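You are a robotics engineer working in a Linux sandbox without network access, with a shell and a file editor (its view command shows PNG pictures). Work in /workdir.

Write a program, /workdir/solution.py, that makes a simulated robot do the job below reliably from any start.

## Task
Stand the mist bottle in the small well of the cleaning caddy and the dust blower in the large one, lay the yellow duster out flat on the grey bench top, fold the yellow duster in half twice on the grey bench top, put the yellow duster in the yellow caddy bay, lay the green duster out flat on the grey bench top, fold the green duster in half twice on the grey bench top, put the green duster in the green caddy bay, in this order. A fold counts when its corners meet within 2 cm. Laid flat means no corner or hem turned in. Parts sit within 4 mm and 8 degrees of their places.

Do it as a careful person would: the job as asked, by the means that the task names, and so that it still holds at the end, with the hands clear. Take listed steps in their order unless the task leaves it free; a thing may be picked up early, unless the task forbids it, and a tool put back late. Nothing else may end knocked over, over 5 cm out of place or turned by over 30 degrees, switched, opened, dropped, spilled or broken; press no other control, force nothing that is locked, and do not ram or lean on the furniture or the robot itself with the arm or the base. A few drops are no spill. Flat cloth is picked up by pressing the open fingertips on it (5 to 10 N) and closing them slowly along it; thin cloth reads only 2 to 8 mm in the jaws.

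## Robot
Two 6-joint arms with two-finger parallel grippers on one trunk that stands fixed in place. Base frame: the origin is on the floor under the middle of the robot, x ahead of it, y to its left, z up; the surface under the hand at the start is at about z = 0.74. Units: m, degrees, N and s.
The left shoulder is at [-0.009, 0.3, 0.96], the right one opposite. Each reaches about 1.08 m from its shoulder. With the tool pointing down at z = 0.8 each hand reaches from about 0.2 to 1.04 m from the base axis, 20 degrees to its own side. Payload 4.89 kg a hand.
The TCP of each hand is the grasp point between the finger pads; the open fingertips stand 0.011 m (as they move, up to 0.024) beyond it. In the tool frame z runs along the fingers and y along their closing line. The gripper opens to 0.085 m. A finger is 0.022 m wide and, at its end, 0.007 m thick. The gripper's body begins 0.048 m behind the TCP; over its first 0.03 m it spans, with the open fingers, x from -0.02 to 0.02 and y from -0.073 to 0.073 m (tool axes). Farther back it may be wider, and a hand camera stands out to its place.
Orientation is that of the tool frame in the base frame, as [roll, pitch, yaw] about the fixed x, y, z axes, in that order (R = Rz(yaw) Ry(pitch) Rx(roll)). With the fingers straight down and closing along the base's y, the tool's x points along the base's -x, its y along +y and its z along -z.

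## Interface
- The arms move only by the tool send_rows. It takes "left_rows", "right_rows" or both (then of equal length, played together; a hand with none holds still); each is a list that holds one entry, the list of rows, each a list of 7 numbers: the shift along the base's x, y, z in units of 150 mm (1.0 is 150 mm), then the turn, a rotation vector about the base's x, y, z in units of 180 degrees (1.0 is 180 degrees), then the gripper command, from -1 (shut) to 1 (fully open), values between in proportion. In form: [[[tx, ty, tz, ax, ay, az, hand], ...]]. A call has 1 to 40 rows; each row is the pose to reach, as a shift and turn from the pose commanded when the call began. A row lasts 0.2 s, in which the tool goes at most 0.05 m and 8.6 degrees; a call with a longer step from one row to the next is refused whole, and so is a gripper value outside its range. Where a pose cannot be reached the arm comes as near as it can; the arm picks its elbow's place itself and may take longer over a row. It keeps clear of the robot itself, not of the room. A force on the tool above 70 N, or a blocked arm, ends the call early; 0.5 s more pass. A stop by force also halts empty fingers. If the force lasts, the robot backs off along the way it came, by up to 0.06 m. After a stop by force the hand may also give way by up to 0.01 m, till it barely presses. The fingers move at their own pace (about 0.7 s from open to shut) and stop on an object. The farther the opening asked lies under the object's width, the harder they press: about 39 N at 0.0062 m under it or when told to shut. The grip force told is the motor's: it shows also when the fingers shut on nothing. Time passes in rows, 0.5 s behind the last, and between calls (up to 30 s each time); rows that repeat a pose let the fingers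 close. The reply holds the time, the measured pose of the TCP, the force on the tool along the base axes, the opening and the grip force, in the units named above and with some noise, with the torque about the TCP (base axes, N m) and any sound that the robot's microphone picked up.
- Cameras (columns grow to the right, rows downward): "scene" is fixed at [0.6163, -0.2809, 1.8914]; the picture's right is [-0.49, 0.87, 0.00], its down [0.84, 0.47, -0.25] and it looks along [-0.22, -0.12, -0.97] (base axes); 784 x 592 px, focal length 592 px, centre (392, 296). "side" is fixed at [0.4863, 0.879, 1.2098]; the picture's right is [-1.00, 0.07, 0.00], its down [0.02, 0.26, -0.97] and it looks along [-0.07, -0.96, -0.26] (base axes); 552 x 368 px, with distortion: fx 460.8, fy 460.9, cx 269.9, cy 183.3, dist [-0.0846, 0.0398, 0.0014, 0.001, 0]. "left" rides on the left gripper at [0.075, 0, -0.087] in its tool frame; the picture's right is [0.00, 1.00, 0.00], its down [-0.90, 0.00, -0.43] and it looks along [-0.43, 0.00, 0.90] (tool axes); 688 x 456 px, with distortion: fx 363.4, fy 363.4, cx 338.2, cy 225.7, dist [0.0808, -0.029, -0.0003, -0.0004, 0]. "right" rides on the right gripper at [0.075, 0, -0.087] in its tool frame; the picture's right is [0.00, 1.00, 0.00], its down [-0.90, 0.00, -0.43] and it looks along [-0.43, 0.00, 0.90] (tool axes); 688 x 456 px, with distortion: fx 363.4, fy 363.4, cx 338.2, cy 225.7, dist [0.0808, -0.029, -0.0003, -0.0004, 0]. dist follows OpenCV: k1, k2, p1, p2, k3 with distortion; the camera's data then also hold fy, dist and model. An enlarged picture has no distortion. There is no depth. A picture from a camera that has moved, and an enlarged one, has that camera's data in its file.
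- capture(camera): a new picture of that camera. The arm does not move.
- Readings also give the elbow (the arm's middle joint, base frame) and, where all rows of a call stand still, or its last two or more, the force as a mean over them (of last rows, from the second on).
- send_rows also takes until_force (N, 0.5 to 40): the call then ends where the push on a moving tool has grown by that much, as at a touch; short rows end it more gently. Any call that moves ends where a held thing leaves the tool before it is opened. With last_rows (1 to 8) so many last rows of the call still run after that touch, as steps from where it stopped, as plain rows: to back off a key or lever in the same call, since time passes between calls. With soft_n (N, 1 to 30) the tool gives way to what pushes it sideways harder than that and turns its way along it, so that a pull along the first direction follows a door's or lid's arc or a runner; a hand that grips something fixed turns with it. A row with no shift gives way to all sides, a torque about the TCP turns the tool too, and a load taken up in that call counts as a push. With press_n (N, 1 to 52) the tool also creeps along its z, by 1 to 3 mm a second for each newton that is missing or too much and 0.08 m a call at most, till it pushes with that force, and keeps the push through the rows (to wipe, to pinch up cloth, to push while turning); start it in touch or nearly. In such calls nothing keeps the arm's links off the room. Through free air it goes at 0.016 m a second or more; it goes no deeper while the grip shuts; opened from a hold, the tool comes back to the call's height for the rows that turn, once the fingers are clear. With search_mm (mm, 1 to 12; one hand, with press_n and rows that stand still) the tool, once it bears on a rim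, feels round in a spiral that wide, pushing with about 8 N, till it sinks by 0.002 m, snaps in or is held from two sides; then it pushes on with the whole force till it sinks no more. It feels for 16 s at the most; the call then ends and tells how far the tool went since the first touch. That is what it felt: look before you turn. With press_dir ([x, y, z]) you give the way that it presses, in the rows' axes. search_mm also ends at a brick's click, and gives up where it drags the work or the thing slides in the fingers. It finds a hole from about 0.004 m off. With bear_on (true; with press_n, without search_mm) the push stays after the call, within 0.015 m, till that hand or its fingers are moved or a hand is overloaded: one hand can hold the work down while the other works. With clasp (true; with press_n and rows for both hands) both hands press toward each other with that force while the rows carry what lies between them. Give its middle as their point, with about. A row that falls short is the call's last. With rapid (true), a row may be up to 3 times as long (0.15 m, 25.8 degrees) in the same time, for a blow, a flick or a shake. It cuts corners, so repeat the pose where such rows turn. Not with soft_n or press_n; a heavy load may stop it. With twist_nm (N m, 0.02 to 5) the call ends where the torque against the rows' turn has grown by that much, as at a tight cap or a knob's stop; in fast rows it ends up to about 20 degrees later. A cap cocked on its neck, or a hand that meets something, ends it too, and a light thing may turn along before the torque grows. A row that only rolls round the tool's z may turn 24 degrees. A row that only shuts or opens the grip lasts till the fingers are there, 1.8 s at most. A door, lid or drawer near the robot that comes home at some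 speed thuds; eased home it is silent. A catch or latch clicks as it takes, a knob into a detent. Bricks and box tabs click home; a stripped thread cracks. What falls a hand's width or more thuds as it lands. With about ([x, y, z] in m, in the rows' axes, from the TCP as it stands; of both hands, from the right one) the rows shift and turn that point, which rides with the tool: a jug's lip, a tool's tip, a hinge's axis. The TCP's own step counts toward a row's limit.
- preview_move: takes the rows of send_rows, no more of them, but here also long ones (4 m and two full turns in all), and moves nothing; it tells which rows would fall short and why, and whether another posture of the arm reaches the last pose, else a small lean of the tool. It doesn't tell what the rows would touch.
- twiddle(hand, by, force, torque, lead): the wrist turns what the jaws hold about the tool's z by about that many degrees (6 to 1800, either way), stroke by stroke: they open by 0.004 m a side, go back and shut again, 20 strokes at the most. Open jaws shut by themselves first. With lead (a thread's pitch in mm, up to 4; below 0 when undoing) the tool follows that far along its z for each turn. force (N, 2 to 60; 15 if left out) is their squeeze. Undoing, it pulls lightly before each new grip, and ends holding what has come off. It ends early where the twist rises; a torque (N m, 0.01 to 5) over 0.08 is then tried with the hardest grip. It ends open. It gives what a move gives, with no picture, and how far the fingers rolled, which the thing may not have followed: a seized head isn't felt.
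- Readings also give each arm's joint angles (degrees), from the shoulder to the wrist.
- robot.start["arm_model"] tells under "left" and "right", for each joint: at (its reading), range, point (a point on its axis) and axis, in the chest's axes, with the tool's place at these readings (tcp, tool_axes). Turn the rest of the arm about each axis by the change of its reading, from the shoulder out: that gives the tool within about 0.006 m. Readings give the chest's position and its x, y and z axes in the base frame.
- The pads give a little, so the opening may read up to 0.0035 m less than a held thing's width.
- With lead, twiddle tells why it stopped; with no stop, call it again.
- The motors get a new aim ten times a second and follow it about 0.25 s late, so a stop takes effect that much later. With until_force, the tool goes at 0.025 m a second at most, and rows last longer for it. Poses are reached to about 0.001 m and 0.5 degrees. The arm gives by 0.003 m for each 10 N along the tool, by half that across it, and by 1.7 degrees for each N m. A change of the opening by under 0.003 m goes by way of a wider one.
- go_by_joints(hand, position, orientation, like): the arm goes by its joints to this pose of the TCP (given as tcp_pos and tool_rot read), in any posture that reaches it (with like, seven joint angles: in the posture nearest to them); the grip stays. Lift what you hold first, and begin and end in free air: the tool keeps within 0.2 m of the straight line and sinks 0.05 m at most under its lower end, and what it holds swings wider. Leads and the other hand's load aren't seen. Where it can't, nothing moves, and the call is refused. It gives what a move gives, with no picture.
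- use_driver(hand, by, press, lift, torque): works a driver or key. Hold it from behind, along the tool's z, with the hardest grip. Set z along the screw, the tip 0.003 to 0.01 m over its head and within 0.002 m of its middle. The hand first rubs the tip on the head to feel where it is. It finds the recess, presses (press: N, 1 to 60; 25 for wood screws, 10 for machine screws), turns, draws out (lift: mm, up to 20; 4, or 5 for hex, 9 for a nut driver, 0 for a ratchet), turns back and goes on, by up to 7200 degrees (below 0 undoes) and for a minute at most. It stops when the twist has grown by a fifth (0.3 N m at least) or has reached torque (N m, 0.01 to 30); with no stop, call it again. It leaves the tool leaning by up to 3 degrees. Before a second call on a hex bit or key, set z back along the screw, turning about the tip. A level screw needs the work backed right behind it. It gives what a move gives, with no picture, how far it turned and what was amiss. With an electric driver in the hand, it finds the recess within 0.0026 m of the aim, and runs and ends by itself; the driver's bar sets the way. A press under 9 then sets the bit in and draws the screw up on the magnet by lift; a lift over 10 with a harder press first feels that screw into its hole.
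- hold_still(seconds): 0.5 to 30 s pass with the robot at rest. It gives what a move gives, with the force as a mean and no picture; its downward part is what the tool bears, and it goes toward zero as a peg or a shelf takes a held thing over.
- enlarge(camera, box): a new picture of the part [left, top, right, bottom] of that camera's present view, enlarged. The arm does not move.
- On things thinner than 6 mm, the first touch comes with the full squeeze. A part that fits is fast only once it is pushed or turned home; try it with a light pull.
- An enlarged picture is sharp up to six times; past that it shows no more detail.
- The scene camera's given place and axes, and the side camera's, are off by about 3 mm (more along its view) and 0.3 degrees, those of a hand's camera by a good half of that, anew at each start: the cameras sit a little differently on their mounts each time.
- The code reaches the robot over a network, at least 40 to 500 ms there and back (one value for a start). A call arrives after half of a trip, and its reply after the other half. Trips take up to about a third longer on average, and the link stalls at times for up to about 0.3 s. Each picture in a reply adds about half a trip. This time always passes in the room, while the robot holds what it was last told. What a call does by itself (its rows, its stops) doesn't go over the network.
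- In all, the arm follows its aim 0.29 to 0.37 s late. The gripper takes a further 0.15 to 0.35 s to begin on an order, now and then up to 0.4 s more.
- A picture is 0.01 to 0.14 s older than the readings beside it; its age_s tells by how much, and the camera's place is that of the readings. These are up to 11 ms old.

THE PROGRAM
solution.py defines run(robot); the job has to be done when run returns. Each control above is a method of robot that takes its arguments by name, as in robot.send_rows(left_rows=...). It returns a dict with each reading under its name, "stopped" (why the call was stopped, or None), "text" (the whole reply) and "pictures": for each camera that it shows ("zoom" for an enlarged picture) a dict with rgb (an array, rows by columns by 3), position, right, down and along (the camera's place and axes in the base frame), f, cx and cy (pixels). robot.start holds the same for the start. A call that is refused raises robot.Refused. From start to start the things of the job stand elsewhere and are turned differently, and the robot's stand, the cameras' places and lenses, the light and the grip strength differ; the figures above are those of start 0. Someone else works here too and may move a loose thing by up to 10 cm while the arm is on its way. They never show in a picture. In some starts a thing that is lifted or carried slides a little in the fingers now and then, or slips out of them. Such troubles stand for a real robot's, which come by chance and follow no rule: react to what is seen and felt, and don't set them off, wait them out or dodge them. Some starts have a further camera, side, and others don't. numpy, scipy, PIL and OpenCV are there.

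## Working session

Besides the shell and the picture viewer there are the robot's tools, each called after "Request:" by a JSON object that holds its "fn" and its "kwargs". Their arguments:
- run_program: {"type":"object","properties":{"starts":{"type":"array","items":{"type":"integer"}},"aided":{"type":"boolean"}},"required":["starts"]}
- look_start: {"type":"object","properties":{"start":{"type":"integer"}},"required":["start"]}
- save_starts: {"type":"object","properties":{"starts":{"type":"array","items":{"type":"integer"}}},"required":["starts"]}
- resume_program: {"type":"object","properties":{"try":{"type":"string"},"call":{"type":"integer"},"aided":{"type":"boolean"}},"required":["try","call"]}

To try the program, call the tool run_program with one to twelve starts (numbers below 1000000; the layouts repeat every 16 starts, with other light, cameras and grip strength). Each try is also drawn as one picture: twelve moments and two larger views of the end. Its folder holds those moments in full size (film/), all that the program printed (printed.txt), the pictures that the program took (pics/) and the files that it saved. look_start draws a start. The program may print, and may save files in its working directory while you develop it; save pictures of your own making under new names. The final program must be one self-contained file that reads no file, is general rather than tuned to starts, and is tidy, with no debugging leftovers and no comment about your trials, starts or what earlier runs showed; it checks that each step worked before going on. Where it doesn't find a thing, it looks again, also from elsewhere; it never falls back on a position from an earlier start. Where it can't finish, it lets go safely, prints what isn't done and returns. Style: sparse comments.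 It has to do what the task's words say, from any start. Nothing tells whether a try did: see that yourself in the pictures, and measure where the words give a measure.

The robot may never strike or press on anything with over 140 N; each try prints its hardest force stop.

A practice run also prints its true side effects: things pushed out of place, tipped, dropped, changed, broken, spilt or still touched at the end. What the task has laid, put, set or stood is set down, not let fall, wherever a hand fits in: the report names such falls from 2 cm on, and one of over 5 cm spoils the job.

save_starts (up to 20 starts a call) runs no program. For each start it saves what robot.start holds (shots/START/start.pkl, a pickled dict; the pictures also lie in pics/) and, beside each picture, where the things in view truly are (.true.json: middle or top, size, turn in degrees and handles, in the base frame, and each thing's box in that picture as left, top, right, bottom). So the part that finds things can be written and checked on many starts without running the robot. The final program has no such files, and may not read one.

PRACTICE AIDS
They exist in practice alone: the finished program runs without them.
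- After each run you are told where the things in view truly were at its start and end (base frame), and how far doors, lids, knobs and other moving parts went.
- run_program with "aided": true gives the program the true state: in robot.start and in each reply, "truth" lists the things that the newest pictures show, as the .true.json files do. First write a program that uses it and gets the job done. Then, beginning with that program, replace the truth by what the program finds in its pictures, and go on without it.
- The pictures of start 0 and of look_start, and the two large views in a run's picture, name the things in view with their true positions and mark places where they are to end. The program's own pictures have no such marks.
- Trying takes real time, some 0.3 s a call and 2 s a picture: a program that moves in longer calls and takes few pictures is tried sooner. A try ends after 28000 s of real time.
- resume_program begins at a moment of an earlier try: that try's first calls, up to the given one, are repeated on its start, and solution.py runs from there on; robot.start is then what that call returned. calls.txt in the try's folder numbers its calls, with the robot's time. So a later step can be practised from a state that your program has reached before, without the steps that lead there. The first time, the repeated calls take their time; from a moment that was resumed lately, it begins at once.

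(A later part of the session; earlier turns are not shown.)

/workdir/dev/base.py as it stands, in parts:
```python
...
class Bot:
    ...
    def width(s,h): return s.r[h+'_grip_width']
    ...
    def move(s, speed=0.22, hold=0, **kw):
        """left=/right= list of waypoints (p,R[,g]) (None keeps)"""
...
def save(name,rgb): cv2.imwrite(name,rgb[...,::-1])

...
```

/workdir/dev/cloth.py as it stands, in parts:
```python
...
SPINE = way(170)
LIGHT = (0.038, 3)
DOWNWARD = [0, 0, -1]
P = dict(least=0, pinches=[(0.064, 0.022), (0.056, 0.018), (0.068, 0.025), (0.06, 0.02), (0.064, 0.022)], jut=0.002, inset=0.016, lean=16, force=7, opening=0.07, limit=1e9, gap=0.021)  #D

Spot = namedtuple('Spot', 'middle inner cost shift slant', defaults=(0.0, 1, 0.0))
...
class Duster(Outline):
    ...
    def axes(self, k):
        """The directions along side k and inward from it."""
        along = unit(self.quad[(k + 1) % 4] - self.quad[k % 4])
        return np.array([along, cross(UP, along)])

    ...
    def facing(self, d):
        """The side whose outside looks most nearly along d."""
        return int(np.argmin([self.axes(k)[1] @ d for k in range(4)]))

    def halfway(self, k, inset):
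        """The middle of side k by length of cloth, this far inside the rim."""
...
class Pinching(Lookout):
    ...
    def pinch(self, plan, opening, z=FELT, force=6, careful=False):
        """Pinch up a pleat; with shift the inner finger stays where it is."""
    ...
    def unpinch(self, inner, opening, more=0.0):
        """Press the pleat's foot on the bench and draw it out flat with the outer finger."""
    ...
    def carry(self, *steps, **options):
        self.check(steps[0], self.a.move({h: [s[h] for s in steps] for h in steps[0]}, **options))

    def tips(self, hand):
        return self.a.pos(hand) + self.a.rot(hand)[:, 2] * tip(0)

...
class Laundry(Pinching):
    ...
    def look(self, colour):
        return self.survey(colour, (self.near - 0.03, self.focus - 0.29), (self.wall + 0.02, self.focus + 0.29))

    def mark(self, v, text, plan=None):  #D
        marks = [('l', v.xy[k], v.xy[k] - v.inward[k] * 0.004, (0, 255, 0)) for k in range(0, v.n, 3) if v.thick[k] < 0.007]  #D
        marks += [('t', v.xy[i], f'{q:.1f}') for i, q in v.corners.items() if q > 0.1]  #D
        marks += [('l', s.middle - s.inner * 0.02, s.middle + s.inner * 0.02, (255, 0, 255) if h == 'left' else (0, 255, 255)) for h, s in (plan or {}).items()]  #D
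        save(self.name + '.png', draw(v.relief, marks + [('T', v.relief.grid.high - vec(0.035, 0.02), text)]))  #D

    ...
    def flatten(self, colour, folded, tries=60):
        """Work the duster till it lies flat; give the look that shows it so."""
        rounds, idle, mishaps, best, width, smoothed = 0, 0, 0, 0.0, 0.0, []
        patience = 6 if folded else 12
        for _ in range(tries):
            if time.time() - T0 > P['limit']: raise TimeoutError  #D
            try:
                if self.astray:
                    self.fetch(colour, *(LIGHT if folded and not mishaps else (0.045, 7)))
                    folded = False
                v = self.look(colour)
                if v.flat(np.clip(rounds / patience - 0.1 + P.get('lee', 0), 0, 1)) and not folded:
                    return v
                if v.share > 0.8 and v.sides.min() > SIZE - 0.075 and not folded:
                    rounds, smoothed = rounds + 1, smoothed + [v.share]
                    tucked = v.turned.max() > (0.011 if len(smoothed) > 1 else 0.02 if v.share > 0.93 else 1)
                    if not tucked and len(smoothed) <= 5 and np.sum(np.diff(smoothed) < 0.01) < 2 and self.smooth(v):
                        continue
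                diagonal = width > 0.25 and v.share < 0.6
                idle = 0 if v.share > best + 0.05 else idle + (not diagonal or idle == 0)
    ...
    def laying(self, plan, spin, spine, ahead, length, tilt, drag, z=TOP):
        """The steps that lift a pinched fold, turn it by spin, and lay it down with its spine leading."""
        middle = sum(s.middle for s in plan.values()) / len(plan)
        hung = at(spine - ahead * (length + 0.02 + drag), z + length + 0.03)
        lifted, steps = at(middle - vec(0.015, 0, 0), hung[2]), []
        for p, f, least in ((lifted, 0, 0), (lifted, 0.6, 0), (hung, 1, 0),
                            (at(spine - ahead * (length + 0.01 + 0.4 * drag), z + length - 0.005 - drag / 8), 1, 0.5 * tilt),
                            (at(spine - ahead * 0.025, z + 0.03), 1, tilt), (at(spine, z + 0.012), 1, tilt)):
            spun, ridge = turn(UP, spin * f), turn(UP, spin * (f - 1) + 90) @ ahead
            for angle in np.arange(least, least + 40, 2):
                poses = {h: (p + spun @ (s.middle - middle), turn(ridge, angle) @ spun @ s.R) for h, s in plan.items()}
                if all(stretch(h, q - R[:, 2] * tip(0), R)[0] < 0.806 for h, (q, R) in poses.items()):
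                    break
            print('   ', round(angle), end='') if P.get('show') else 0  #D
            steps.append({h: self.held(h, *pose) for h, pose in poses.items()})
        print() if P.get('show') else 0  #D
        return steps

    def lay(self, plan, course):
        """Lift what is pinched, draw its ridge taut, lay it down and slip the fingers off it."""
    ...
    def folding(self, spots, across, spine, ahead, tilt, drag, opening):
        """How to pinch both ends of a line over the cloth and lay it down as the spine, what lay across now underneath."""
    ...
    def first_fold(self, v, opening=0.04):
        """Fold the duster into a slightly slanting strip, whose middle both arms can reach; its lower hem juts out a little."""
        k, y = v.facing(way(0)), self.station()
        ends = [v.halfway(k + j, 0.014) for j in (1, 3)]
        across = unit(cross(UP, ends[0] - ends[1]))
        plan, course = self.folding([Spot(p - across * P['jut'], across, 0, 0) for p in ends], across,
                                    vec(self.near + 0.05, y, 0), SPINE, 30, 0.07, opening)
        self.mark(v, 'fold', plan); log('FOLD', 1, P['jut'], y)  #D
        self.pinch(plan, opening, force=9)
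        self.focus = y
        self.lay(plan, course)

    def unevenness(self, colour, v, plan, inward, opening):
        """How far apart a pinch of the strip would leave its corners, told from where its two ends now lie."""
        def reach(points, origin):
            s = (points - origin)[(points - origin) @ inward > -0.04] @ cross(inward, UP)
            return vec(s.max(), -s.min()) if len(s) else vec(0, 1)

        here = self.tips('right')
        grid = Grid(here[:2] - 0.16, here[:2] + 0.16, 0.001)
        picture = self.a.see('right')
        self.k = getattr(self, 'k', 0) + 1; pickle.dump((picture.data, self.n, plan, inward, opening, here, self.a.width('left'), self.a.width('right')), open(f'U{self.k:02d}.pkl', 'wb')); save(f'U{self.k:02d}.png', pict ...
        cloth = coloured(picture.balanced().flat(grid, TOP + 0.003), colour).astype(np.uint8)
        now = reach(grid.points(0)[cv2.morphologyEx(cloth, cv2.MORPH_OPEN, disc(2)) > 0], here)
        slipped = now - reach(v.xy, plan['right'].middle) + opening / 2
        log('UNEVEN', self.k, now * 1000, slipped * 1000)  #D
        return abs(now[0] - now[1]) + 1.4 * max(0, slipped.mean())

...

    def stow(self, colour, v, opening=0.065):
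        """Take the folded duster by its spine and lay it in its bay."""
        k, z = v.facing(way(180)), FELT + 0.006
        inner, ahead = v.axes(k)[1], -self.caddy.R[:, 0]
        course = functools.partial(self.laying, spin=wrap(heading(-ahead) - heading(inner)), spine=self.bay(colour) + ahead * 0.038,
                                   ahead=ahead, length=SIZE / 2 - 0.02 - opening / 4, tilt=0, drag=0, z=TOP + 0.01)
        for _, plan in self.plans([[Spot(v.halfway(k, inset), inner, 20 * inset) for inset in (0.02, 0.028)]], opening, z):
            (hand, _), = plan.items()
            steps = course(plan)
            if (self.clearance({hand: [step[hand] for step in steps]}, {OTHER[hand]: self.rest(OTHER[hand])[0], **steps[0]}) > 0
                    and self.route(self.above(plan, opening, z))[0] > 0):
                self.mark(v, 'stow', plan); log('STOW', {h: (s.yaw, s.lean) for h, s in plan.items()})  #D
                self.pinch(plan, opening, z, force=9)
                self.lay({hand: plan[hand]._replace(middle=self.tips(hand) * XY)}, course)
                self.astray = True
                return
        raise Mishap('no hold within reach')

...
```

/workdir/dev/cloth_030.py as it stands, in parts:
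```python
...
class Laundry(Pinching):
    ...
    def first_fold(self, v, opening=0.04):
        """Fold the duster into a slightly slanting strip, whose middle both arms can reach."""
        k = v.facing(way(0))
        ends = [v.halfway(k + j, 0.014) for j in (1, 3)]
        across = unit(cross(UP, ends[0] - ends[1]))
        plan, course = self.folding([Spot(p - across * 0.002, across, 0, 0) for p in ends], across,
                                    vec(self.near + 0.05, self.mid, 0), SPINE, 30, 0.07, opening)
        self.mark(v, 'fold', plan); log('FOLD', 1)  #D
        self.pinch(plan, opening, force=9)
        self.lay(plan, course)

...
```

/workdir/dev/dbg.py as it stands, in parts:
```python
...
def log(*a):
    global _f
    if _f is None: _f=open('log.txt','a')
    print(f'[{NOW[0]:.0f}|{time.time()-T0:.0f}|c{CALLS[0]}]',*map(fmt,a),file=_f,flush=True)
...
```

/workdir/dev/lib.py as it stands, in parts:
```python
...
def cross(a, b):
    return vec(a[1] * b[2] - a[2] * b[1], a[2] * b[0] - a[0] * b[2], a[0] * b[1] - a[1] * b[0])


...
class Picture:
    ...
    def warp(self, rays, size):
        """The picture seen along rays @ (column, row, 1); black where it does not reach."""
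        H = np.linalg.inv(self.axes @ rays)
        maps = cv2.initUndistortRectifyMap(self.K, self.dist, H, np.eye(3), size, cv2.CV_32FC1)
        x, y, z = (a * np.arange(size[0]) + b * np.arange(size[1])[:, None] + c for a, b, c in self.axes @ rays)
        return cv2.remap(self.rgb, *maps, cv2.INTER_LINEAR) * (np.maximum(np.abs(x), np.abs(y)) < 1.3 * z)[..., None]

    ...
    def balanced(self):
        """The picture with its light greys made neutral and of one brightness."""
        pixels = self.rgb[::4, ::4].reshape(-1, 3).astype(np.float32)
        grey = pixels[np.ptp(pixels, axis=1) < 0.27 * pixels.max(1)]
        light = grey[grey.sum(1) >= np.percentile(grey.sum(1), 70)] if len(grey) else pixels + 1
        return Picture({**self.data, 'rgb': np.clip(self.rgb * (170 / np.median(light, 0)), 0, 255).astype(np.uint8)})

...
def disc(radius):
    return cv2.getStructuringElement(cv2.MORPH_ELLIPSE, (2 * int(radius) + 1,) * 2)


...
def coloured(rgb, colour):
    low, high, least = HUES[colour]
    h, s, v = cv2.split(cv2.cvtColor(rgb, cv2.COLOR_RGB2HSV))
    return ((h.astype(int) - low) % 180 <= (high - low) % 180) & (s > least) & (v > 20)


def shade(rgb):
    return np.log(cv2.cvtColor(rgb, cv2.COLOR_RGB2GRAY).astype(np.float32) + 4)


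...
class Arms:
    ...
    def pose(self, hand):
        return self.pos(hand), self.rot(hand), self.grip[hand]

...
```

```bash
cd /workdir; cp dev/cloth.py dev/cloth_033.py; python3 - <<'E'
import re
s=open('dev/cloth.py').read()
a=s.index("    def unevenness(self"); b=s.index("    def stow(self")
s=s[:a]+'''    def unevenness(self, colour, inward):
        """How far a pinched strip's lower hem juts out at its two ends, or how unequal those are, whichever is worse."""
        here, picture, lengths, juts = at(self.tips('right'), TOP + 0.003), self.a.see('right').balanced(), [], []
        self.k = getattr(self, 'k', 0) + 1; pickle.dump((picture.data, self.n, None, inward, 0, self.tips('right'), self.a.width('left'), self.a.width('right')), open(f'U{self.k:02d}.pkl', 'wb')); save(f'U{self.k:02d}.png', picture.rgb)  #D
        for u in (cross(inward, UP), cross(UP, inward)):
            rgb = picture.warp(np.c_[u * 0.0005, inward * 0.0005, here + u * 0.07 - inward * 0.04 - picture.pos], (160, 180))
            cloth = cv2.morphologyEx(coloured(rgb, colour).astype(np.uint8), cv2.MORPH_OPEN, disc(2))
            inside = cv2.erode(cloth, disc(5)) > 0
            grey = cv2.GaussianBlur(shade(rgb), (0, 0), sigmaX=0.8, sigmaY=2.5)
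            drop = (np.roll(grey, 2, 1) - np.roll(grey, -2, 1)) * inside
            drop[:, :2] = drop[:, -2:] = 0
            rows = np.flatnonzero(inside.sum(1) > 50)[-50:]
            if not len(rows):
                return 1.0
            ends = cloth[rows].sum(1)
            lengths.append(np.median(ends) * 0.0005)
            juts.append(np.median((ends - drop[rows].argmax(1)) * (drop[rows].max(1) > 0.062)) * 0.0005)
        log('UNEVEN', self.k, np.array(lengths) * 1000 + 70, np.array(juts) * 1000)  #D
        return max(sum(juts), 1.1 * abs(lengths[0] - lengths[1]))

    def second_fold(self, colour, v):
        """Fold the strip across; a pinch that is off its middle or leaves the lower hem behind is undone and taken anew."""
        a = self.a
        for n, (opening, inset, force) in enumerate(PINCHES):
            v = self.look(colour) if n else v
            k = v.facing(SPINE)
            inward = v.axes(k)[1]
            across = cross(inward, UP)
            ends = v.halfway(k, 0.016), v.halfway(k + 2, inset)
            ridge = sum(ends) @ across / 2 - 0.002
            spots = [Spot(p + across * (ridge - p @ across), across, 0, 0, inward * slant) for p, slant in zip(ends, (0.27, -0.4))]
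            plan, course = self.folding(spots, across, vec(self.near + 0.06, self.focus, 0), way(180), 30, 0.05, opening)
            self.mark(v, 'fold', plan); log('FOLD', 2, opening, inset, plan['left'].lean, plan['right'].lean, 'skew', (ends[0] - ends[1]) @ across)  #D
            self.pinch(plan, opening, force=force, careful=True)
            log('CATCH', self.a.width('left'), self.a.width('right'))  #D
            low = {h: [a.pose(h)] for h in SIDE}
            self.carry({h: (a.pos(h) + UP * 0.015,) for h in SIDE}, speed=0.05, hold=3)
            if n == len(PINCHES) - 1 or self.unevenness(colour, inward) < 0.014 + 0.003 * n and 0.0022 < a.width('right') < 0.0075:
                return self.lay(plan, course)
            a.move(low, speed=0.05)
            self.unpinch({h: vec(0, 0, 0) for h in SIDE}, opening + 0.004)

'''+s[b:]
s=s.replace("DOWNWARD = [0, 0, -1]\n","PINCHES = ((0.058, 0.022, 8), (0.05, 0.022, 11), (0.062, 0.026, 12), (0.054, 0.019, 8), (0.058, 0.022, 10))\nDOWNWARD = [0, 0, -1]\n")
s=re.sub(r"P = dict\(.*\n","",s)
s=s.replace("across * P['jut']","across * 0.002").replace("log('FOLD', 1, P['jut'], y)","log('FOLD', 1, y)")
s=s.replace("rounds / patience - 0.1 + P.get('lee', 0)","rounds / patience - 0.1")
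s=s.replace("            if time.time() - T0 > P['limit']: raise TimeoutError  #D\n","")
s=s.replace("            print('   ', round(angle), end='') if P.get('show') else 0  #D\n","").replace("        print() if P.get('show') else 0  #D\n","")
s=re.sub(r"            if P.get\('why'\).*\n","",s)
open('dev/cloth.py','w').write(s)
E
grep -n "P\[\|P\.get" dev/{lib,sight,hands,seat,cloth,job}.py; cat /tmp/feas.py /tmp/sk.py; cat dev/seat.py; head -5 dev/sight.py
```

```text
dev/cloth.py:731:                if v and self.fold_and_stow(colour, v, P['gap'] + 0.0015 * n):
import sys,os,pickle,glob,json; sys.path.insert(0,'/workdir/dev'); os.chdir('/tmp')
from job import *
import dbg,hands,cloth,sight
for m in (hands,cloth,sight): m.log=lambda *a:0
def world(L):
    st=pickle.load(open(f'/workdir/shots/{L}/start.pkl','rb'))
    class R: start=st
    w=Job(Arms(R)); S=[Picture(d).balanced() for d in pickle.load(open(f'/workdir/dev/data/O{L}.pkl','rb'))]
    f=f'/tmp/w{L}.pkl'
    if os.path.exists(f): w.__dict__.update(pickle.load(open(f,'rb')))
    else:
        w.overview=lambda:S; w.take_stock(); del w.overview
        for part in PARTS: w.place_part(part,[Pose(w.well(part),np.eye(3))])
        pickle.dump({k:getattr(w,k) for k in('room','caddy','near','wall','mid')},open(f,'wb'))
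    w.a.now=dict(st)
    for h in SIDE: w.a.now[h+'_tcp_pos']=w.rest(h)[0][0]; w.a.now[h+'_tool_rot']=[180,0,180]
    return w
if __name__=='__main__':
  for L in (0,3,5):
    w=world(L); print('layout',L,round(w.near,3),round(w.wall,3),round(w.mid,3),w.caddy.p.round(3))
    for ang in (180,165,150,135,120,-165,-150,-135,-120,0,-30,30):
        u=way(ang); half=0.145*abs(u[1])+0.0725*abs(u[0]); c=vec(w.near+0.02+half,w.mid,0)
        spine,hems=c+u*0.06,c-u*0.052; across=cross(u,UP)
        for name,sl in (('slant',(0.13,0.01)),):
            spots=[[Spot(p,across,0,0,s)] for p,s in ((spine,-u*sl[0]),(hems,u*sl[1]))]
            got=list(itertools.islice(w.plans(spots,0.045),2))
            print(' ',ang,name,[(round(k,2),{h:(round(wrap(s.yaw)),s.lean,'S' if norm(s.middle-spine)<1e-6 else 'H') for h,s in p.items()},round(gap(*[s.balls for s in p.values()]),3)) for k,p in got])
import sys; sys.path.insert(0,'/tmp')
from t12 import *
import re,glob
# stacks that have a close-up: rectified, spine at the bottom
def stacks(runs,pat='F'):
    for run in runs.split(','):
        for f in sorted(glob.glob(f'/workdir/runs/{run}_start*/{pat}*.png')):
            yield run,f.split('start')[1].split('/')[0],int(f[-6:-4])
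def tile(v,text,spine=way(180)):
    k=v.facing(spine); a,b=v.quad[k],v.quad[(k+1)%4]; u=unit(b-a); n=cross(UP,u); m=(a+b)/2
    S,D=np.meshgrid(np.arange(-0.1,0.1,0.0008),np.arange(0.175,-0.012,-0.0008)); pts=m+S[...,None]*u+D[...,None]*n
    pts2=v.relief.behind(pts); cell=v.relief.grid.cell(pts2).astype(np.float32)
    rgb=cv2.remap(v.relief.rgb,cell[...,0],cell[...,1],cv2.INTER_LINEAR).astype(np.float32); sh=blur(rgb,0.7); rgb=np.clip(sh+1.5*(sh-blur(rgb,4)),0,255).astype(np.uint8)
    h=cv2.remap(v.relief.height*v.relief.mask,cell[...,0],cell[...,1],cv2.INTER_LINEAR); col=cv2.applyColorMap(np.clip(h/0.03*255,0,255).astype(np.uint8),cv2.COLORMAP_TURBO)[...,::-1].copy()
    for im in (rgb,col): im[int(30/.8),::6]=(255,0,0); im[::6,int(27.5/.8)]=im[::6,int(172.5/.8)]=(255,0,0)
    cv2.putText(rgb,text,(4,12),0,0.45,(0,0,255),1); return np.vstack([rgb,col])
if __name__=='__main__':
    ims=[]
    for run,s,l in stacks(sys.argv[2],sys.argv[3] if len(sys.argv)>3 else 'F'):
        v=V(run,s,l); ss,d=v.measured(way(180))
        ims.append(tile(v,f'{s}:{l} d{d.max()*1000:.0f} w{np.ptp(ss[d>0.7*d.max()])*1000:.0f} g{v.stack_gap()*1000:.0f}'))
    c=int(sys.argv[1]); ims+=[ims[0]*0]*(-len(ims)%c); save('/tmp/m.png',np.vstack([np.hstack(ims[i:i+c]) for i in range(0,len(ims),c)]))
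from hands import *  #D
HOVER = RIM + 0.018 - FLOOR
BACK = 0.07
MARGINS = (0.016, 0.008, 0.005)

Hold = namedtuple('Hold', 'cost hand grip opening p R')


def settled(part, pose, leeway):
    """The pose set upright or level if it nearly is; unless it is upright, rolled so that its x points upward."""
    axis, middle = pose.R[:, 2], pose.p + pose.R @ part.middle
    if degrees(righting(axis)) < leeway:
        return Pose(middle - part.middle, np.eye(3))
    axis = unit(axis * XY) if abs(axis[2]) < 0.06 else axis
    y = unit(cross(axis, UP))
    pose = Pose(middle - axis * part.middle[2], np.c_[cross(y, axis), y, axis])
    return Pose(pose.p + UP * max(0, TOP - part.lowest(pose)), pose.R)


class Seating(Lookout):
    """Stands the bottle and the blower in their wells."""

    def find(self, part):
        """Its pose from close by: where it was last seen, or else wherever it shows from above."""
        for afresh in (False, True, True):
            if afresh:
                self.take_stock()
            for guess in self.guesses[part]:
                pictures = self.inspect(guess.p + guess.R @ part.middle)
                if norm(guess.p - self.well(part)) < 0.03:
                    self.check_caddy(pictures)
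                found = part.search(pictures, guess)
                log('found', part.name, [(q, p.p, p.R[:, 2]) for q, p in found[:2]], true_pose(part)); found and shot(part, pictures, found[0][1])  #D
                if found and found[0][0] > 0.5:
                    self.place_part(part, [settled(part, found[0][1], 6)])
                    return self.guesses[part][0]
        raise Mishap(f'the {part.name} is out of sight')

    def seated(self, part, pose):
        off = pose.p - self.well(part)
        log('off', off * 1000)  #D
        return norm(off * XY) < 0.007 and off[2] < 0.008 and pose.R[2, 2] > 0.995

    def holds(self, part, pose, hand, grip, flip, margins, slack=0.0):
        """The ways for a hand to come at a part in this pose with one kind of grip, going this far into the room's margins."""
        axis, floor, found = pose.R[:, 2], part.lowest(pose), []
        for azimuth in range(0, 360, 15 if axis[2] > 0.5 else 10):
            y = cross(axis, pose.R @ way(azimuth))
            z = turn(y, grip.angle) @ -axis
            p, R = pose.p + axis * grip.height - z * grip.depth, np.c_[cross(flip * y, z), flip * y, z]
            if z[2] > -0.2 or not (easy(hand, p, R) and easy(hand, p - z * BACK, R)):
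                continue
            options = []
            for margin in margins:
                opening = min(0.085, grip.width + 2 * margin)
                balls = np.vstack([body(hand, p, R, opening), gripper(p, R, grip.width), gripper(p - z * BACK / 2, R, opening),
                                   body(hand, p - z * BACK, R, opening)])
                fingertip = balls[:, 3] < 0.013
                gaps = self.room.gaps(balls, [part.name]) + slack
                if (gaps > np.where(fingertip, -0.008, 0.002)).all() and (balls[:, 2] - balls[:, 3] > np.where(fingertip, floor - 0.005, TOP + 0.01)).all():
                    cost = (grip.cost + abs(y[2]) + max(0, -R[2, 0]) + abs(stretch(hand, p, R)[1]) / 400
                            + 30 * np.maximum(0, 0.012 - gaps).sum() + 40 * (margins[0] - margin))
                    options.append(Hold(cost, hand, grip, opening, p, R))
                    if gaps.min() > 0.012:
                        break
            found += sorted(options, key=lambda hold: hold.cost)[:1]
        return found

    def slack(self, part, pose):
        """How far the part itself lies within the room's margins."""
        return np.clip(-1.3 * self.room.gaps(placed(part.balls, *pose), [part.name]).min(), 0, 0.018)

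    def approach(self, hold):
        back = hold.p - hold.R[:, 2] * BACK
        high = at(back, max(back[2], TOP + 0.17))
        return {hold.hand: [(high, reaching(hold.hand, high, hold.R, 0.812), jaw(hold.opening)), (back, hold.R)],
                OTHER[hold.hand]: self.rest(OTHER[hold.hand])}

    def carrying(self, part, pose, start, end):
        """The lowest clear way from a hold to over the well, or None."""
        hand, axis = start.hand, pose.R[:, 2]
        load = placed(placed(part.balls, pose.p - start.p, pose.R), 0, start.R.T)
        aside = cross(cross(axis, -start.R[:, 2]), axis) * (1 - axis[2]) * 0.04
        for level in (RIM + 0.03, TOP + 0.135):
            z = end.p[2] - FLOOR + level
            path = [(at(start.p + aside, z), start.R, SHUT), (at(end.p, z), end.R), (end.p + UP * HOVER,)]
            if self.clearance({hand: path[1:]}, {hand: path[0], OTHER[hand]: self.rest(OTHER[hand])[0]}, {hand: load}, [part.name]) > 0.004:
                return path
        return None

    def plan(self, part, pose):
        """A hold on the part and the way to take it upright to over its well, or None."""
        home, options = Pose(self.well(part), np.eye(3)), []
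        for hand, grip, flip in itertools.product(SIDE, part.grips, (1, -1)):
            starts = self.holds(part, pose, hand, grip, flip, MARGINS, self.slack(part, pose)) if grip.angle or flip > 0 else []
            for end in self.holds(part, home, hand, grip, flip, (0.006,)) if starts else []:
                roll = stretch(hand, end.p, end.R)[1]
                options += [(start.cost + end.cost + degrees(end.R @ start.R.T) / 150 + 0.15 * self.chance.random(), start, end)
                            for start in starts if abs(stretch(hand, start.p, start.R)[1] - roll) < 150]
        log('slack', self.slack(part, pose), len(options), [(o[0], o[1].hand, o[1].grip[::2]) for o in sorted(options, key=lambda option: option[0])[:3]])  #D
        unfit = set()
        for _, start, end in sorted(options, key=lambda option: option[0])[:400]:
            if {id(start), id(end)} & unfit:
                continue
            views = self.views(OTHER[end.hand], home.p + UP * (HOVER + 0.03), body(end.hand, end.p + UP * HOVER, end.R, 0.05))
            if not views or views[0][0] > 1.8:
                unfit.add(id(end))
            elif self.route(self.approach(start))[0] <= 0:
                unfit.add(id(start))
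            elif path := self.carrying(part, pose, start, end):
                log('plan', len(options), _, start.hand, start.grip, start.opening, start.R[:, 2], start.R[:, 0], '->', end.R[:, 2], end.R[:, 0], 'z', path[0][0][2], 'views', views[0][0], len(unfit))  #D
                return start, path
        return None

    def shift(self, part, pose):
        """A hold on the part, and the way to take it as it is to over the open bench."""
        grips = [*part.grips, part.grips[0]._replace(height=part.middle[2], angle=90, depth=0.008, cost=0)]
        holds = [hold for hand, grip, flip in itertools.product(SIDE, grips, (1, -1))
                 for hold in self.holds(part, pose, hand, grip, flip, MARGINS, self.slack(part, pose))]
        place = vec(self.near + 0.1, self.mid + self.chance.uniform(-0.12, 0.02), 0)
        for hold in sorted(holds, key=lambda hold: hold.cost + 0.3 * self.chance.random())[:30]:
            p = hold.p + place - (pose.p + pose.R @ part.middle) * XY + UP * (TOP + HOVER - part.lowest(pose))
            path = [(hold.p + UP * 0.08, hold.R, SHUT), (at(p, hold.p[2] + 0.08),), (p,)]
            load = {hold.hand: placed(placed(part.balls, pose.p - hold.p, pose.R), 0, hold.R.T)}
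            start = {hold.hand: path[0], OTHER[hold.hand]: self.rest(OTHER[hold.hand])[0]}
            if self.route(self.approach(hold))[0] > 0 and self.clearance({hold.hand: path[1:]}, start, load, [part.name]) > 0.004:
                log('shift', hold.hand, hold.grip, hold.R[:, 2], p)  #D
                return hold, path
        raise Mishap(f'no hold on the {part.name} within reach')

    def gripping(self, hold, stopped=None):
        if stopped or abs(self.a.width(hold.hand) - hold.grip.width) > 0.008:
            raise Mishap(stopped or 'it is not in the fingers')

    def pick(self, part, pose, hold):
        a, hand = self.a, hold.hand
        self.travel(self.approach(hold), hold=2)
        quality, seen = part.fit([a.see(hand).balanced()], pose, (0.004, 0.004, 0, 0, 0, 0))
        log('own view', quality, (seen.p - pose.p) * 1000, true_pose(part)); shot(part, [s.view for s in part.last], seen)  #D
        if quality < 0.4 or norm(seen.p - pose.p) > 0.008:
            raise Mishap(f'the {part.name} has moved')
        p = hold.p + (seen.p - pose.p) / 2
        a.move({hand: [(p,)]}, speed=0.025, until_force=5)
        log('at', state(a, hand))  #D
        if norm(a.pos(hand) - p) > 0.009:
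            self.release(hand, hold.opening)
            raise Mishap('the fingers met something')
        self.gripping(hold, a.move({hand: [(None, None, SHUT)]}))
        log('shut', state(a, hand))  #D

    def lower(self, hand, depth):
        """Let a held thing down till it touches; tell how far short of this depth that was."""
        start = self.a.pos(hand)
        self.a.move({hand: [(start - UP * (depth + 0.005),)]}, speed=0.012, until_force=3)
        log('lowered', depth, start[2] - self.a.pos(hand)[2], state(self.a, hand))  #D
        return depth - start[2] + self.a.pos(hand)[2]

    def release(self, hand, opening):
        a = self.a
        a.move({hand: [(None, None, jaw(opening))]})
        a.move({hand: [(a.pos(hand) - a.rot(hand)[:, 2] * BACK,)]}, speed=0.08)

    def insert(self, part, hold):
        """Have the other hand see how the part hangs, set it true over its well and lower it in."""
        a, hand = self.a, hold.hand
        for _ in range(5):
            guess = Pose(self.well(part) + UP * HOVER, np.eye(3))
            try:
                pictures = self.inspect(guess.p + UP * 0.03, hand)
            except Mishap as e:  #D
                log('MISHAP view', e)  #D
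            #F except Mishap:
                continue
            self.gripping(hold)
            self.check_caddy(pictures)
            quality, pose = part.refit(pictures, guess)
            if quality < 0.6:
                quality, pose = part.refit(pictures, pose)
            log('in hand', quality, (pose.p - self.well(part) - UP * HOVER) * 1000, degrees(righting(pose.R[:, 2])), true_pose(part), 'well', self.well(part)); shot(part, pictures, pose)  #D
            if quality < 0.45:
                continue
            pose = settled(part, pose, 1.5)
            R, foot = righting(pose.R[:, 2]), self.well(part) + UP * HOVER
            p = foot + R @ (a.pos(hand) - pose.p)
            if degrees(R) > 50 or self.room.gap(gripper(p, R @ a.rot(hand))) < 0:
                break
            self.gripping(hold, a.move({hand: [(p, R @ a.rot(hand))]}, speed=0.05, hold=2))
            if degrees(R) < 8 and norm(foot - pose.p) < 0.015:
                if self.lower(hand, HOVER) > 0.008:
                    a.play({hand: [a.pose(hand)] * 3}, press_n=6, search_mm=4, press_dir=[0, 0, -1])
                    log('searched', p - a.pos(hand), state(a, hand))  #D
                if p[2] - a.pos(hand)[2] > HOVER - 0.008:
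                    self.release(hand, hold.grip.width + 0.012)
                    return self.place_part(part, [Pose(self.well(part), np.eye(3))])
                self.gripping(hold, a.move({hand: [(p,)]}, speed=0.05))
        raise Mishap(f'the {part.name} does not go into its well')

    def put_down(self, part, hold):
        """Open the hand, having set down on the nearest free place what it may still hold."""
        a, hand = self.a, hold.hand
        if a.grip[hand] != SHUT:
            return
        if a.width(hand) > 0.003:
            self.room[part.name] = []
            here, R = a.pos(hand), a.rot(hand)
            low = max(0, here[2] - TOP - hold.grip.height - hold.grip.depth - 0.025)
            for p in (here + way(angle) * far for far in (0, 0.04, 0.08, 0.12, 0.16, 0.2) for angle in range(0, 360, 30)):
                balls = np.vstack([body(hand, p - UP * (low + 0.02), R, 0.07), [*at(p + R[:, 2] * hold.grip.depth, TOP), 0.04]])
                if low < 0.005 or p[0] > 0.33 and easy(hand, p, R) and self.room.gap(balls) > 0:
                    a.move({OTHER[hand]: self.route({OTHER[hand]: self.rest(OTHER[hand])})[1][OTHER[hand]]})
                    a.move({hand: [(p,)]}, speed=0.1)
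                    break
            self.lower(hand, a.pos(hand)[2] - TOP - 0.02)
        self.release(hand, hold.grip.width + 0.016)
        self.place_part(part, [])

    def seat(self, part, tries=8):
        """Tell whether the part could be stood in its well."""
        for left in range(tries, -1, -1):
            hold = None
            try:
                pose = self.find(part)
                if self.seated(part, pose):
                    return True
                if left:
                    direct = self.plan(part, pose)
                    hold, path = direct or self.shift(part, pose)
                    self.pick(part, pose, hold)
                    self.room[part.name] = []
                    self.gripping(hold, self.a.move({hold.hand: path[:1]}, speed=0.08))
                    self.gripping(hold, self.a.move({hold.hand: path[1:]}, speed=0.12, hold=1))
                    if direct:
                        self.insert(part, hold)
                    else:
                        self.lower(hold.hand, HOVER + 0.01)
                        self.release(hold.hand, hold.grip.width + 0.016)
                        self.place_part(part, [Pose(pose.p + path[-1][0] - hold.p - UP * HOVER, pose.R)])
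            except Mishap as e:  #D
                log('MISHAP', e, state(self.a, 'left'), state(self.a, 'right'))  #D
            #F except Mishap:
                if hold:
                    self.put_down(part, hold)
        return False
from dbg import *  #D
RIM = TOP + 0.026
FLOOR = TOP + 0.004
BAYS = {'yellow': vec(0.0965, -0.037, 0), 'green': vec(-0.0965, -0.037, 0)}
BAY = (0.194, 0.196)
```

```bash
cd /workdir; cat dev/sight.py; sed -n 180,268p dev/cloth.py | tail -32
```

```text
from dbg import *  #D
RIM = TOP + 0.026
FLOOR = TOP + 0.004
BAYS = {'yellow': vec(0.0965, -0.037, 0), 'green': vec(-0.0965, -0.037, 0)}
BAY = (0.194, 0.196)
TUB, TUB_TOP = (0.4, 0.2), TOP + 0.05
BASKET, BASKET_TOP = (0.44, 0.28), TOP + 0.07
TONES = ('none', 'white', 'black', *HUES)
# What a painted tone (row) earns on a pixel's tone (column); a black pixel may be a finger in front of it.
MARKS = np.array([[0] * 7, [0, 0, 0] + [-0.7] * 4, [0, -1, 1] + [-0.5] * 4,
                  *([0, -0.5, 0] + [1 if i == j else -0.5 for j in range(4)] for i in range(4))])

Pose = namedtuple('Pose', 'p R')


def lathe(*rings):
    return np.array([way(a) * r + UP * h for h, r in rings for a in range(0, 360, 24)])


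def cuboid(slab, low):
    x, y, long, wide, c, s, top, _ = slab
    return np.array([(x + c * a - s * b, y + s * a + c * b, z - TOP) for a in (-long, long) for b in (-wide, wide) for z in (low, top)])


def border(middle, size, rounding=0.0):
    """Points along a rectangle, without its corners."""
    half = np.array(size) / 2
    return np.array([middle + way(90 * k) * half[k % 2] + way(90 * k + 90) * t
                     for k in range(4) for t in np.arange(rounding - half[1 - k % 2], half[1 - k % 2] - rounding, 0.004)])


def climb(score, steps):
    """The change, of about the size of these steps, that scores best."""
    x = np.zeros(len(steps))
    for size in (1, -0.3):
        simplex = x + size * np.vstack([np.zeros(len(x)), np.eye(len(x))])
        x = minimize(lambda x: -score(x * steps), x, method='Nelder-Mead',
                     options=dict(initial_simplex=simplex, xatol=0.02, fatol=np.inf, maxfev=50 * len(x))).x
    return x * steps


class Sighting:
    """A picture of a thing's surroundings, each pixel sorted by its tone."""

    def __init__(self, picture, middle, half, n):
        view = self.view = picture.toward(middle, half, n)
        bright = view.rgb.max(2)
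        dark = bright < np.clip(0.68 * cv2.morphologyEx(bright, cv2.MORPH_CLOSE, np.ones((19, 19))), 58, 100)
        self.tones = np.select([bright == 0, *(coloured(view.rgb, colour) for colour in HUES), dark],
                               [TONES.index(tone) for tone in ('none', *HUES, 'black')], TONES.index('white')).astype(np.uint8)

    def marks(self, shape, pose):
        """The marks for the pixels that the shape would cover, by its tone there and theirs."""
        view, canvas = self.view, np.zeros_like(self.tones)
        eye = (view.pos - pose.p) @ pose.R
        q = (shape.points - eye) @ (view.axes @ pose.R).T
        uv = ((q[:, :2] / q[:, 2:] * view.f + view.centre) * 16).astype(np.int32)
        for k in np.argsort(-((shape.middles - eye) ** 2).sum(1)):
            cv2.fillConvexPoly(canvas, cv2.convexHull(uv[shape.ends[k]:shape.ends[k + 1]]), shape.tones[k], shift=4)
        self.canvas = canvas  #D
        return MARKS * cv2.calcHist([canvas, self.tones], [0, 1], None, [len(TONES)] * 2, [0, len(TONES)] * 2)


class Shape:
    """A rigid thing made of painted convex parts."""

    def __init__(self, parts, middle, half, n):
        self.middle, self.half, self.n = middle, half, n
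        self.tones = [TONES.index(tone) for tone, _ in parts]
        self.points = np.vstack([points for _, points in parts])
        self.middles = np.array([points.mean(0) for _, points in parts])
        self.ends = np.cumsum([0] + [len(points) for _, points in parts])

    def sightings(self, pictures, pose):
        return [Sighting(picture, pose.p + pose.R @ self.middle, self.half, self.n) for picture in pictures]

    def score(self, sightings, pose):
        return sum(s.marks(self, pose).sum() for s in sightings)

    def quality(self, sightings, pose):
        """Near 1 where the pictures show the thing in this pose."""
        marks = sum(s.marks(self, pose) for s in sightings)
        return float(marks.sum() / (np.abs(marks).sum() + 0.003 * self.n ** 2))

    def fit(self, pictures, pose, steps):
        """The quality and the best pose nearby; steps give the freedom in x, y, z and in turns about the thing's own axes."""
        sightings, free = self.sightings(pictures, pose), np.flatnonzero(steps)

        def moved(change):
            x = np.zeros(6)
            x[free] = change
            R = pose.R @ cv2.Rodrigues(x[3:])[0]
            return Pose(pose.p + x[:3] + (pose.R - R) @ self.middle, R)

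        best = moved(climb(lambda x: self.score(sightings, moved(x)), np.array(steps)[free]))
        self.last = sightings  #D
        return self.quality(sightings, best), best


Grip = namedtuple('Grip', 'height width angle depth cost')


class Part(Shape):
    """A round thing that belongs in a well of the caddy."""

    def __init__(self, name, colour, sections, well, grips):
        painted = next(lathe(*rings) for tone, *rings in sections if tone == colour)
        super().__init__([(tone, lathe(*rings)) for tone, *rings in sections], UP * painted[:, 2].mean(), 0.1, 220)
        self.name, self.colour, self.well, self.grips = name, colour, well, grips
        self.rings = sorted({ring for _, *rings in sections for ring in rings})
        self.radius = max(r for _, r in self.rings)
        self.balls = np.array([(0, 0, max(h, r), r) for h, r in self.rings])

    def blocks(self, pose):
        axis = pose.R[:, 2]
        return [block(pose.p + axis * h, (0, 0), 0, pose.p[2] + axis[2] * h + r * norm(axis[:2]), r) for h, r in self.rings]

    def refit(self, pictures, pose):
        return self.fit(pictures, pose, (0.005, 0.005, 0.005, 0.12, 0.12, 0))

    def flipped(self, pose):
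        R = pose.R @ np.diag([1.0, -1.0, -1.0])
        return Pose(pose.p + (pose.R - R) @ self.middle, R)

    def guesses(self, pictures):
        """A standing and a lying pose for each patch of its colour, each with its score."""
        for picture in pictures:
            _, _, stats, middles = cv2.connectedComponentsWithStats(coloured(picture.rgb, self.colour).astype(np.uint8))
            for area, uv in zip(stats[1:, 4], middles[1:]):
                p, q = picture.onto(uv, FLOOR + self.middle[2]), picture.onto(uv, TOP + 0.023)
                if 0.0001 < area * (norm(p - picture.pos) / picture.f[0]) ** 2 < 0.006 and 0.2 < p[0] < 1.05 and abs(p[1]) < 0.95:
                    sightings = self.sightings(pictures, Pose(p - self.middle, np.eye(3)))
                    standing = [Pose(p - self.middle + unit((p - picture.pos) * XY) * s, np.eye(3)) for s in (0, 0.008, 0.016, 0.024)]
                    lying = [Pose(q - R @ self.middle, R) for R in (turn(way(a), 90) for a in range(0, 180, 30))]
                    for poses in (standing, lying):
                        yield max(((self.score(sightings, pose), pose) for pose in poses), key=lambda x: x[0])

    def search(self, pictures, near=None):
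        """(quality, pose) for where it may be, best first; with near, only round that pose."""
        poses, guesses = [near] if near else [], sorted(self.guesses(pictures), key=lambda x: -x[0])
        for score, pose in guesses:
            alike = [other for other in poses if (other.R[2, 2] > 0.5) == (pose.R[2, 2] > 0.5)]
            if (len(alike) < 2 and score > 0.4 * guesses[0][0] and not (near and norm(pose.p - near.p) > 0.2)
                    and all(norm(pose.p - other.p) > 0.02 for other in alike)):
                poses.append(pose)
        found = [self.refit(pictures, pose) for pose in poses + [self.flipped(pose) for pose in poses if pose.R[2, 2] < 0.5]]
        found = [(quality, pose) for quality, pose in found if quality > 0.25 and -0.01 < self.lowest(pose) - TOP < 0.022]
        return sorted(found, key=lambda x: -x[0] * sum(s.marks(self, x[1]).sum() / s.view.f[0] ** 2 for s in self.sightings(pictures, x[1])))

    def lowest(self, pose):
        return min(pose.p[2] + pose.R[2, 2] * h - r * norm(pose.R[:2, 2]) for h, r in self.rings)


BOTTLE = Part('mist bottle', 'blue',
              [('white', (0, 0.0185), (0.02, 0.0185)), ('blue', (0.02, 0.0185), (0.043, 0.0185), (0.067, 0.0185)),
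               ('white', (0.067, 0.0185), (0.079, 0.0185), (0.088, 0.01)), ('blue', (0.088, 0.01), (0.1015, 0.01)),
               ('white', (0.1015, 0.007), (0.113, 0.007))], vec(-0.15, 0.101, 0),
              [Grip(0.066, 0.037, 0, 0.015, 0), *(Grip(0.058, 0.037, angle, 0.01, angle / 400) for angle in (45, 58, 72)),
               Grip(0.102, 0.02, 62, 0.013, 0.8), Grip(0.102, 0.02, 75, 0.016, 0.8)])
BLOWER = Part('dust blower', 'red',
              [('red', (0, 0.018), (0.005, 0.022), (0.015, 0.0245), (0.03, 0.0255), (0.048, 0.0237), (0.063, 0.0185), (0.075, 0.008)),
               ('black', (0.075, 0.0053), (0.096, 0.0034), (0.118, 0.0015))], vec(-0.06, 0.101, 0),
              [Grip(0.044, 0.05, angle, 0.012, angle / 500) for angle in (42, 50, 57, 67, 77)] + [Grip(0.09, 0.009, 75, 0.014, 2)])
PLATE = block((0.0965, 0.098), (0.194, 0.074), 0, TOP + 0.012)
CADDY = Shape([(colour, cuboid(wall, FLOOR)) for colour, middle in BAYS.items() for wall in frame(middle, BAY, 0, RIM, 0.004)]
              + [('none', cuboid(PLATE, TOP))], vec(-0.03, 0, 0.02), 0.28, 480)


def lit(rgb):
    return cv2.cvtColor(rgb, cv2.COLOR_RGB2HSV)[..., 2] > 45


def ridges(rgb, sign=1, width=3):
    """How much each pixel stands out as a thin bright line, or (sign < 0) a dark one."""
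    grey = sign * blur(shade(rgb), 0.8)
    clear = cv2.erode(lit(rgb).astype(np.uint8), disc(5))
    return np.minimum(cv2.morphologyEx(grey, cv2.MORPH_TOPHAT, disc(width)) / 0.08, 1) * clear


def streaks(rgb, colour):
    mask = coloured(rgb, colour).astype(np.float32)
    return blur(mask, 1) - blur(mask, 8)


BENCH = Grid((0.12, -1.05), (1.16, 0.75), 0.002)


def locate(layers, yaws):
    """The mean response and the level pose at which each layer's points fall best on its map of the bench."""
    soft, best = [(blur(response, 2.5), points) for response, points in layers], None
    for yaw in yaws:
        total = 0
        for response, points in soft:
            kernel = np.zeros((91, 91), np.float32)
            kernel[tuple(np.round(45 - (points @ turn(UP, yaw).T)[:, :2] / BENCH.res / 3).astype(int).T)] = 1
            total = total + cv2.filter2D(response[::3, ::3], -1, kernel / kernel.sum(), borderType=cv2.BORDER_CONSTANT)
        _, value, _, cell = cv2.minMaxLoc(total)
        if not best or value > best[0]:
            best = value, vec(*BENCH.place(3 * np.array(cell)), yaw)

    def score(maps, x, y, yaw):
        return np.mean([ndimage.map_coordinates(response, BENCH.cell(points @ turn(UP, yaw).T + (x, y, 0)).T[::-1], order=1).mean()
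                        for response, points in maps])

    found = best[1]
    for maps in (soft, layers):
        found = found + climb(lambda change: score(maps, *(found + change)), vec(0.002, 0.002, 1))
    return score(layers, *found), Pose(at(found, TOP), turn(UP, found[2]))


def overhead(pictures, z, response):
    """The pictures' mean response at each place of the bench, at height z."""
    shown = [picture.flat(BENCH, z) for picture in pictures]
    return sum(map(response, shown)).astype(np.float32) / np.maximum(1, sum(lit(rgb).astype(np.float32) for rgb in shown))


def find_caddy(pictures):
    layers = [(overhead(pictures, RIM - 0.004, functools.partial(streaks, colour=colour)), border(middle, np.subtract(BAY, 0.004)))
              for colour, middle in BAYS.items()]
    return CADDY.fit(pictures, locate(layers, range(-40, 41, 4))[1], (0.003, 0.003, 0, 0, 0, 0.015))


def find_tub(pictures):
    blue = overhead(pictures, TUB_TOP, lambda rgb: coloured(rgb, 'blue') - 0.5 * lit(rgb))
    edge = [border(vec(0, 0, 0), np.add(TUB, more), 0.03) for more in (-0.012, 0.012, -0.003)]
    return locate([(2 * blue, edge[0]), (-2 * blue, edge[1]), (overhead(pictures, TUB_TOP, ridges), edge[2])], range(-90, 90, 3))


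def find_basket(pictures):
    return locate([(overhead(pictures, BASKET_TOP, ridges), border(vec(0, 0, 0), np.subtract(BASKET, 0.004), 0.025))], range(-90, 90, 3))


def find_heap(pictures, colour, basket):
    """The middle of the largest patch of a duster's colour outside the basket, or None."""
    mask = overhead(pictures, TOP + 0.015, functools.partial(coloured, colour=colour)) > 0.4
    points = BENCH.points(TOP)
    if basket is not None:
        mask &= np.linalg.norm(points - basket, axis=2) > BASKET[0] / 2
    mask = largest(cv2.morphologyEx(mask.astype(np.uint8), cv2.MORPH_OPEN, disc(0.018 / BENCH.res)))
    return points[mask].mean(0).astype(float) if mask.sum() * BENCH.res ** 2 > 0.003 else None


def find_walls(pictures):
    """The response, and how far ahead and to the right the dark lines at the walls' feet run."""
    dark, points = overhead(pictures, TOP, functools.partial(ridges, sign=-1, width=5)), BENCH.points(TOP)
    x, y = points[:, 0, 0], points[0, :, 1]
    ahead = np.percentile(dark[:, np.abs(y + 0.2) < 0.45], 35, axis=1) * (x > 0.85)
    wall = x[ahead >= 0.6 * ahead.max()].min()
    beside = np.percentile(dark[(x > 0.4) & (x < wall)], 65, axis=0) * (y < -0.6)
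    log('walls', ahead.max(), beside.max())  #D
    return ahead.max(), float(wall), float(y[beside.argmax()]) if beside.max() > 0.25 else -2.0

    def unpinch(self, inner, opening, more=0.0):
        """Press the pleat's foot on the bench and draw it out flat with the outer finger."""
        a = self.a
        self.press(inner, 4)
        for h in inner: log('landed', state(a, h))  #D
        a.play({h: [(a.pos(h) - d * (opening / 2 + more) * f - a.rot(h)[:, 2] * (tip(opening * f) - tip(0)), a.rot(h), jaw(opening * f))
                    for f in np.linspace(0, 1, 8)[1:]] for h, d in inner.items()}, press_n=4, press_dir=DOWNWARD)
        for h in inner: log('unpinched', state(a, h))  #D

    def holding(self, hand):
        return self.a.grip[hand] == SHUT and self.a.width(hand) > 0.00025

    def check(self, hands, stopped=None):
        if stopped or not all(map(self.holding, hands)):
            raise Mishap(stopped or 'the cloth is not in the fingers')

    def carry(self, *steps, **options):
        self.check(steps[0], self.a.move({h: [s[h] for s in steps] for h in steps[0]}, **options))

    def tips(self, hand):
        return self.a.pos(hand) + self.a.rot(hand)[:, 2] * tip(0)

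    @staticmethod
    def held(hand, q, R):
        """A pose like R that puts the shut fingertips at q."""
        for _ in range(2):
            R = reaching(hand, q - R[:, 2] * tip(0), R, 0.808)
        return q - R[:, 2] * tip(0), R, SHUT

    def level(self, hand, q, yaw, lean):
        """A pose with both shut fingertips level on q, leaning as nearly as asked as the arm can."""
```

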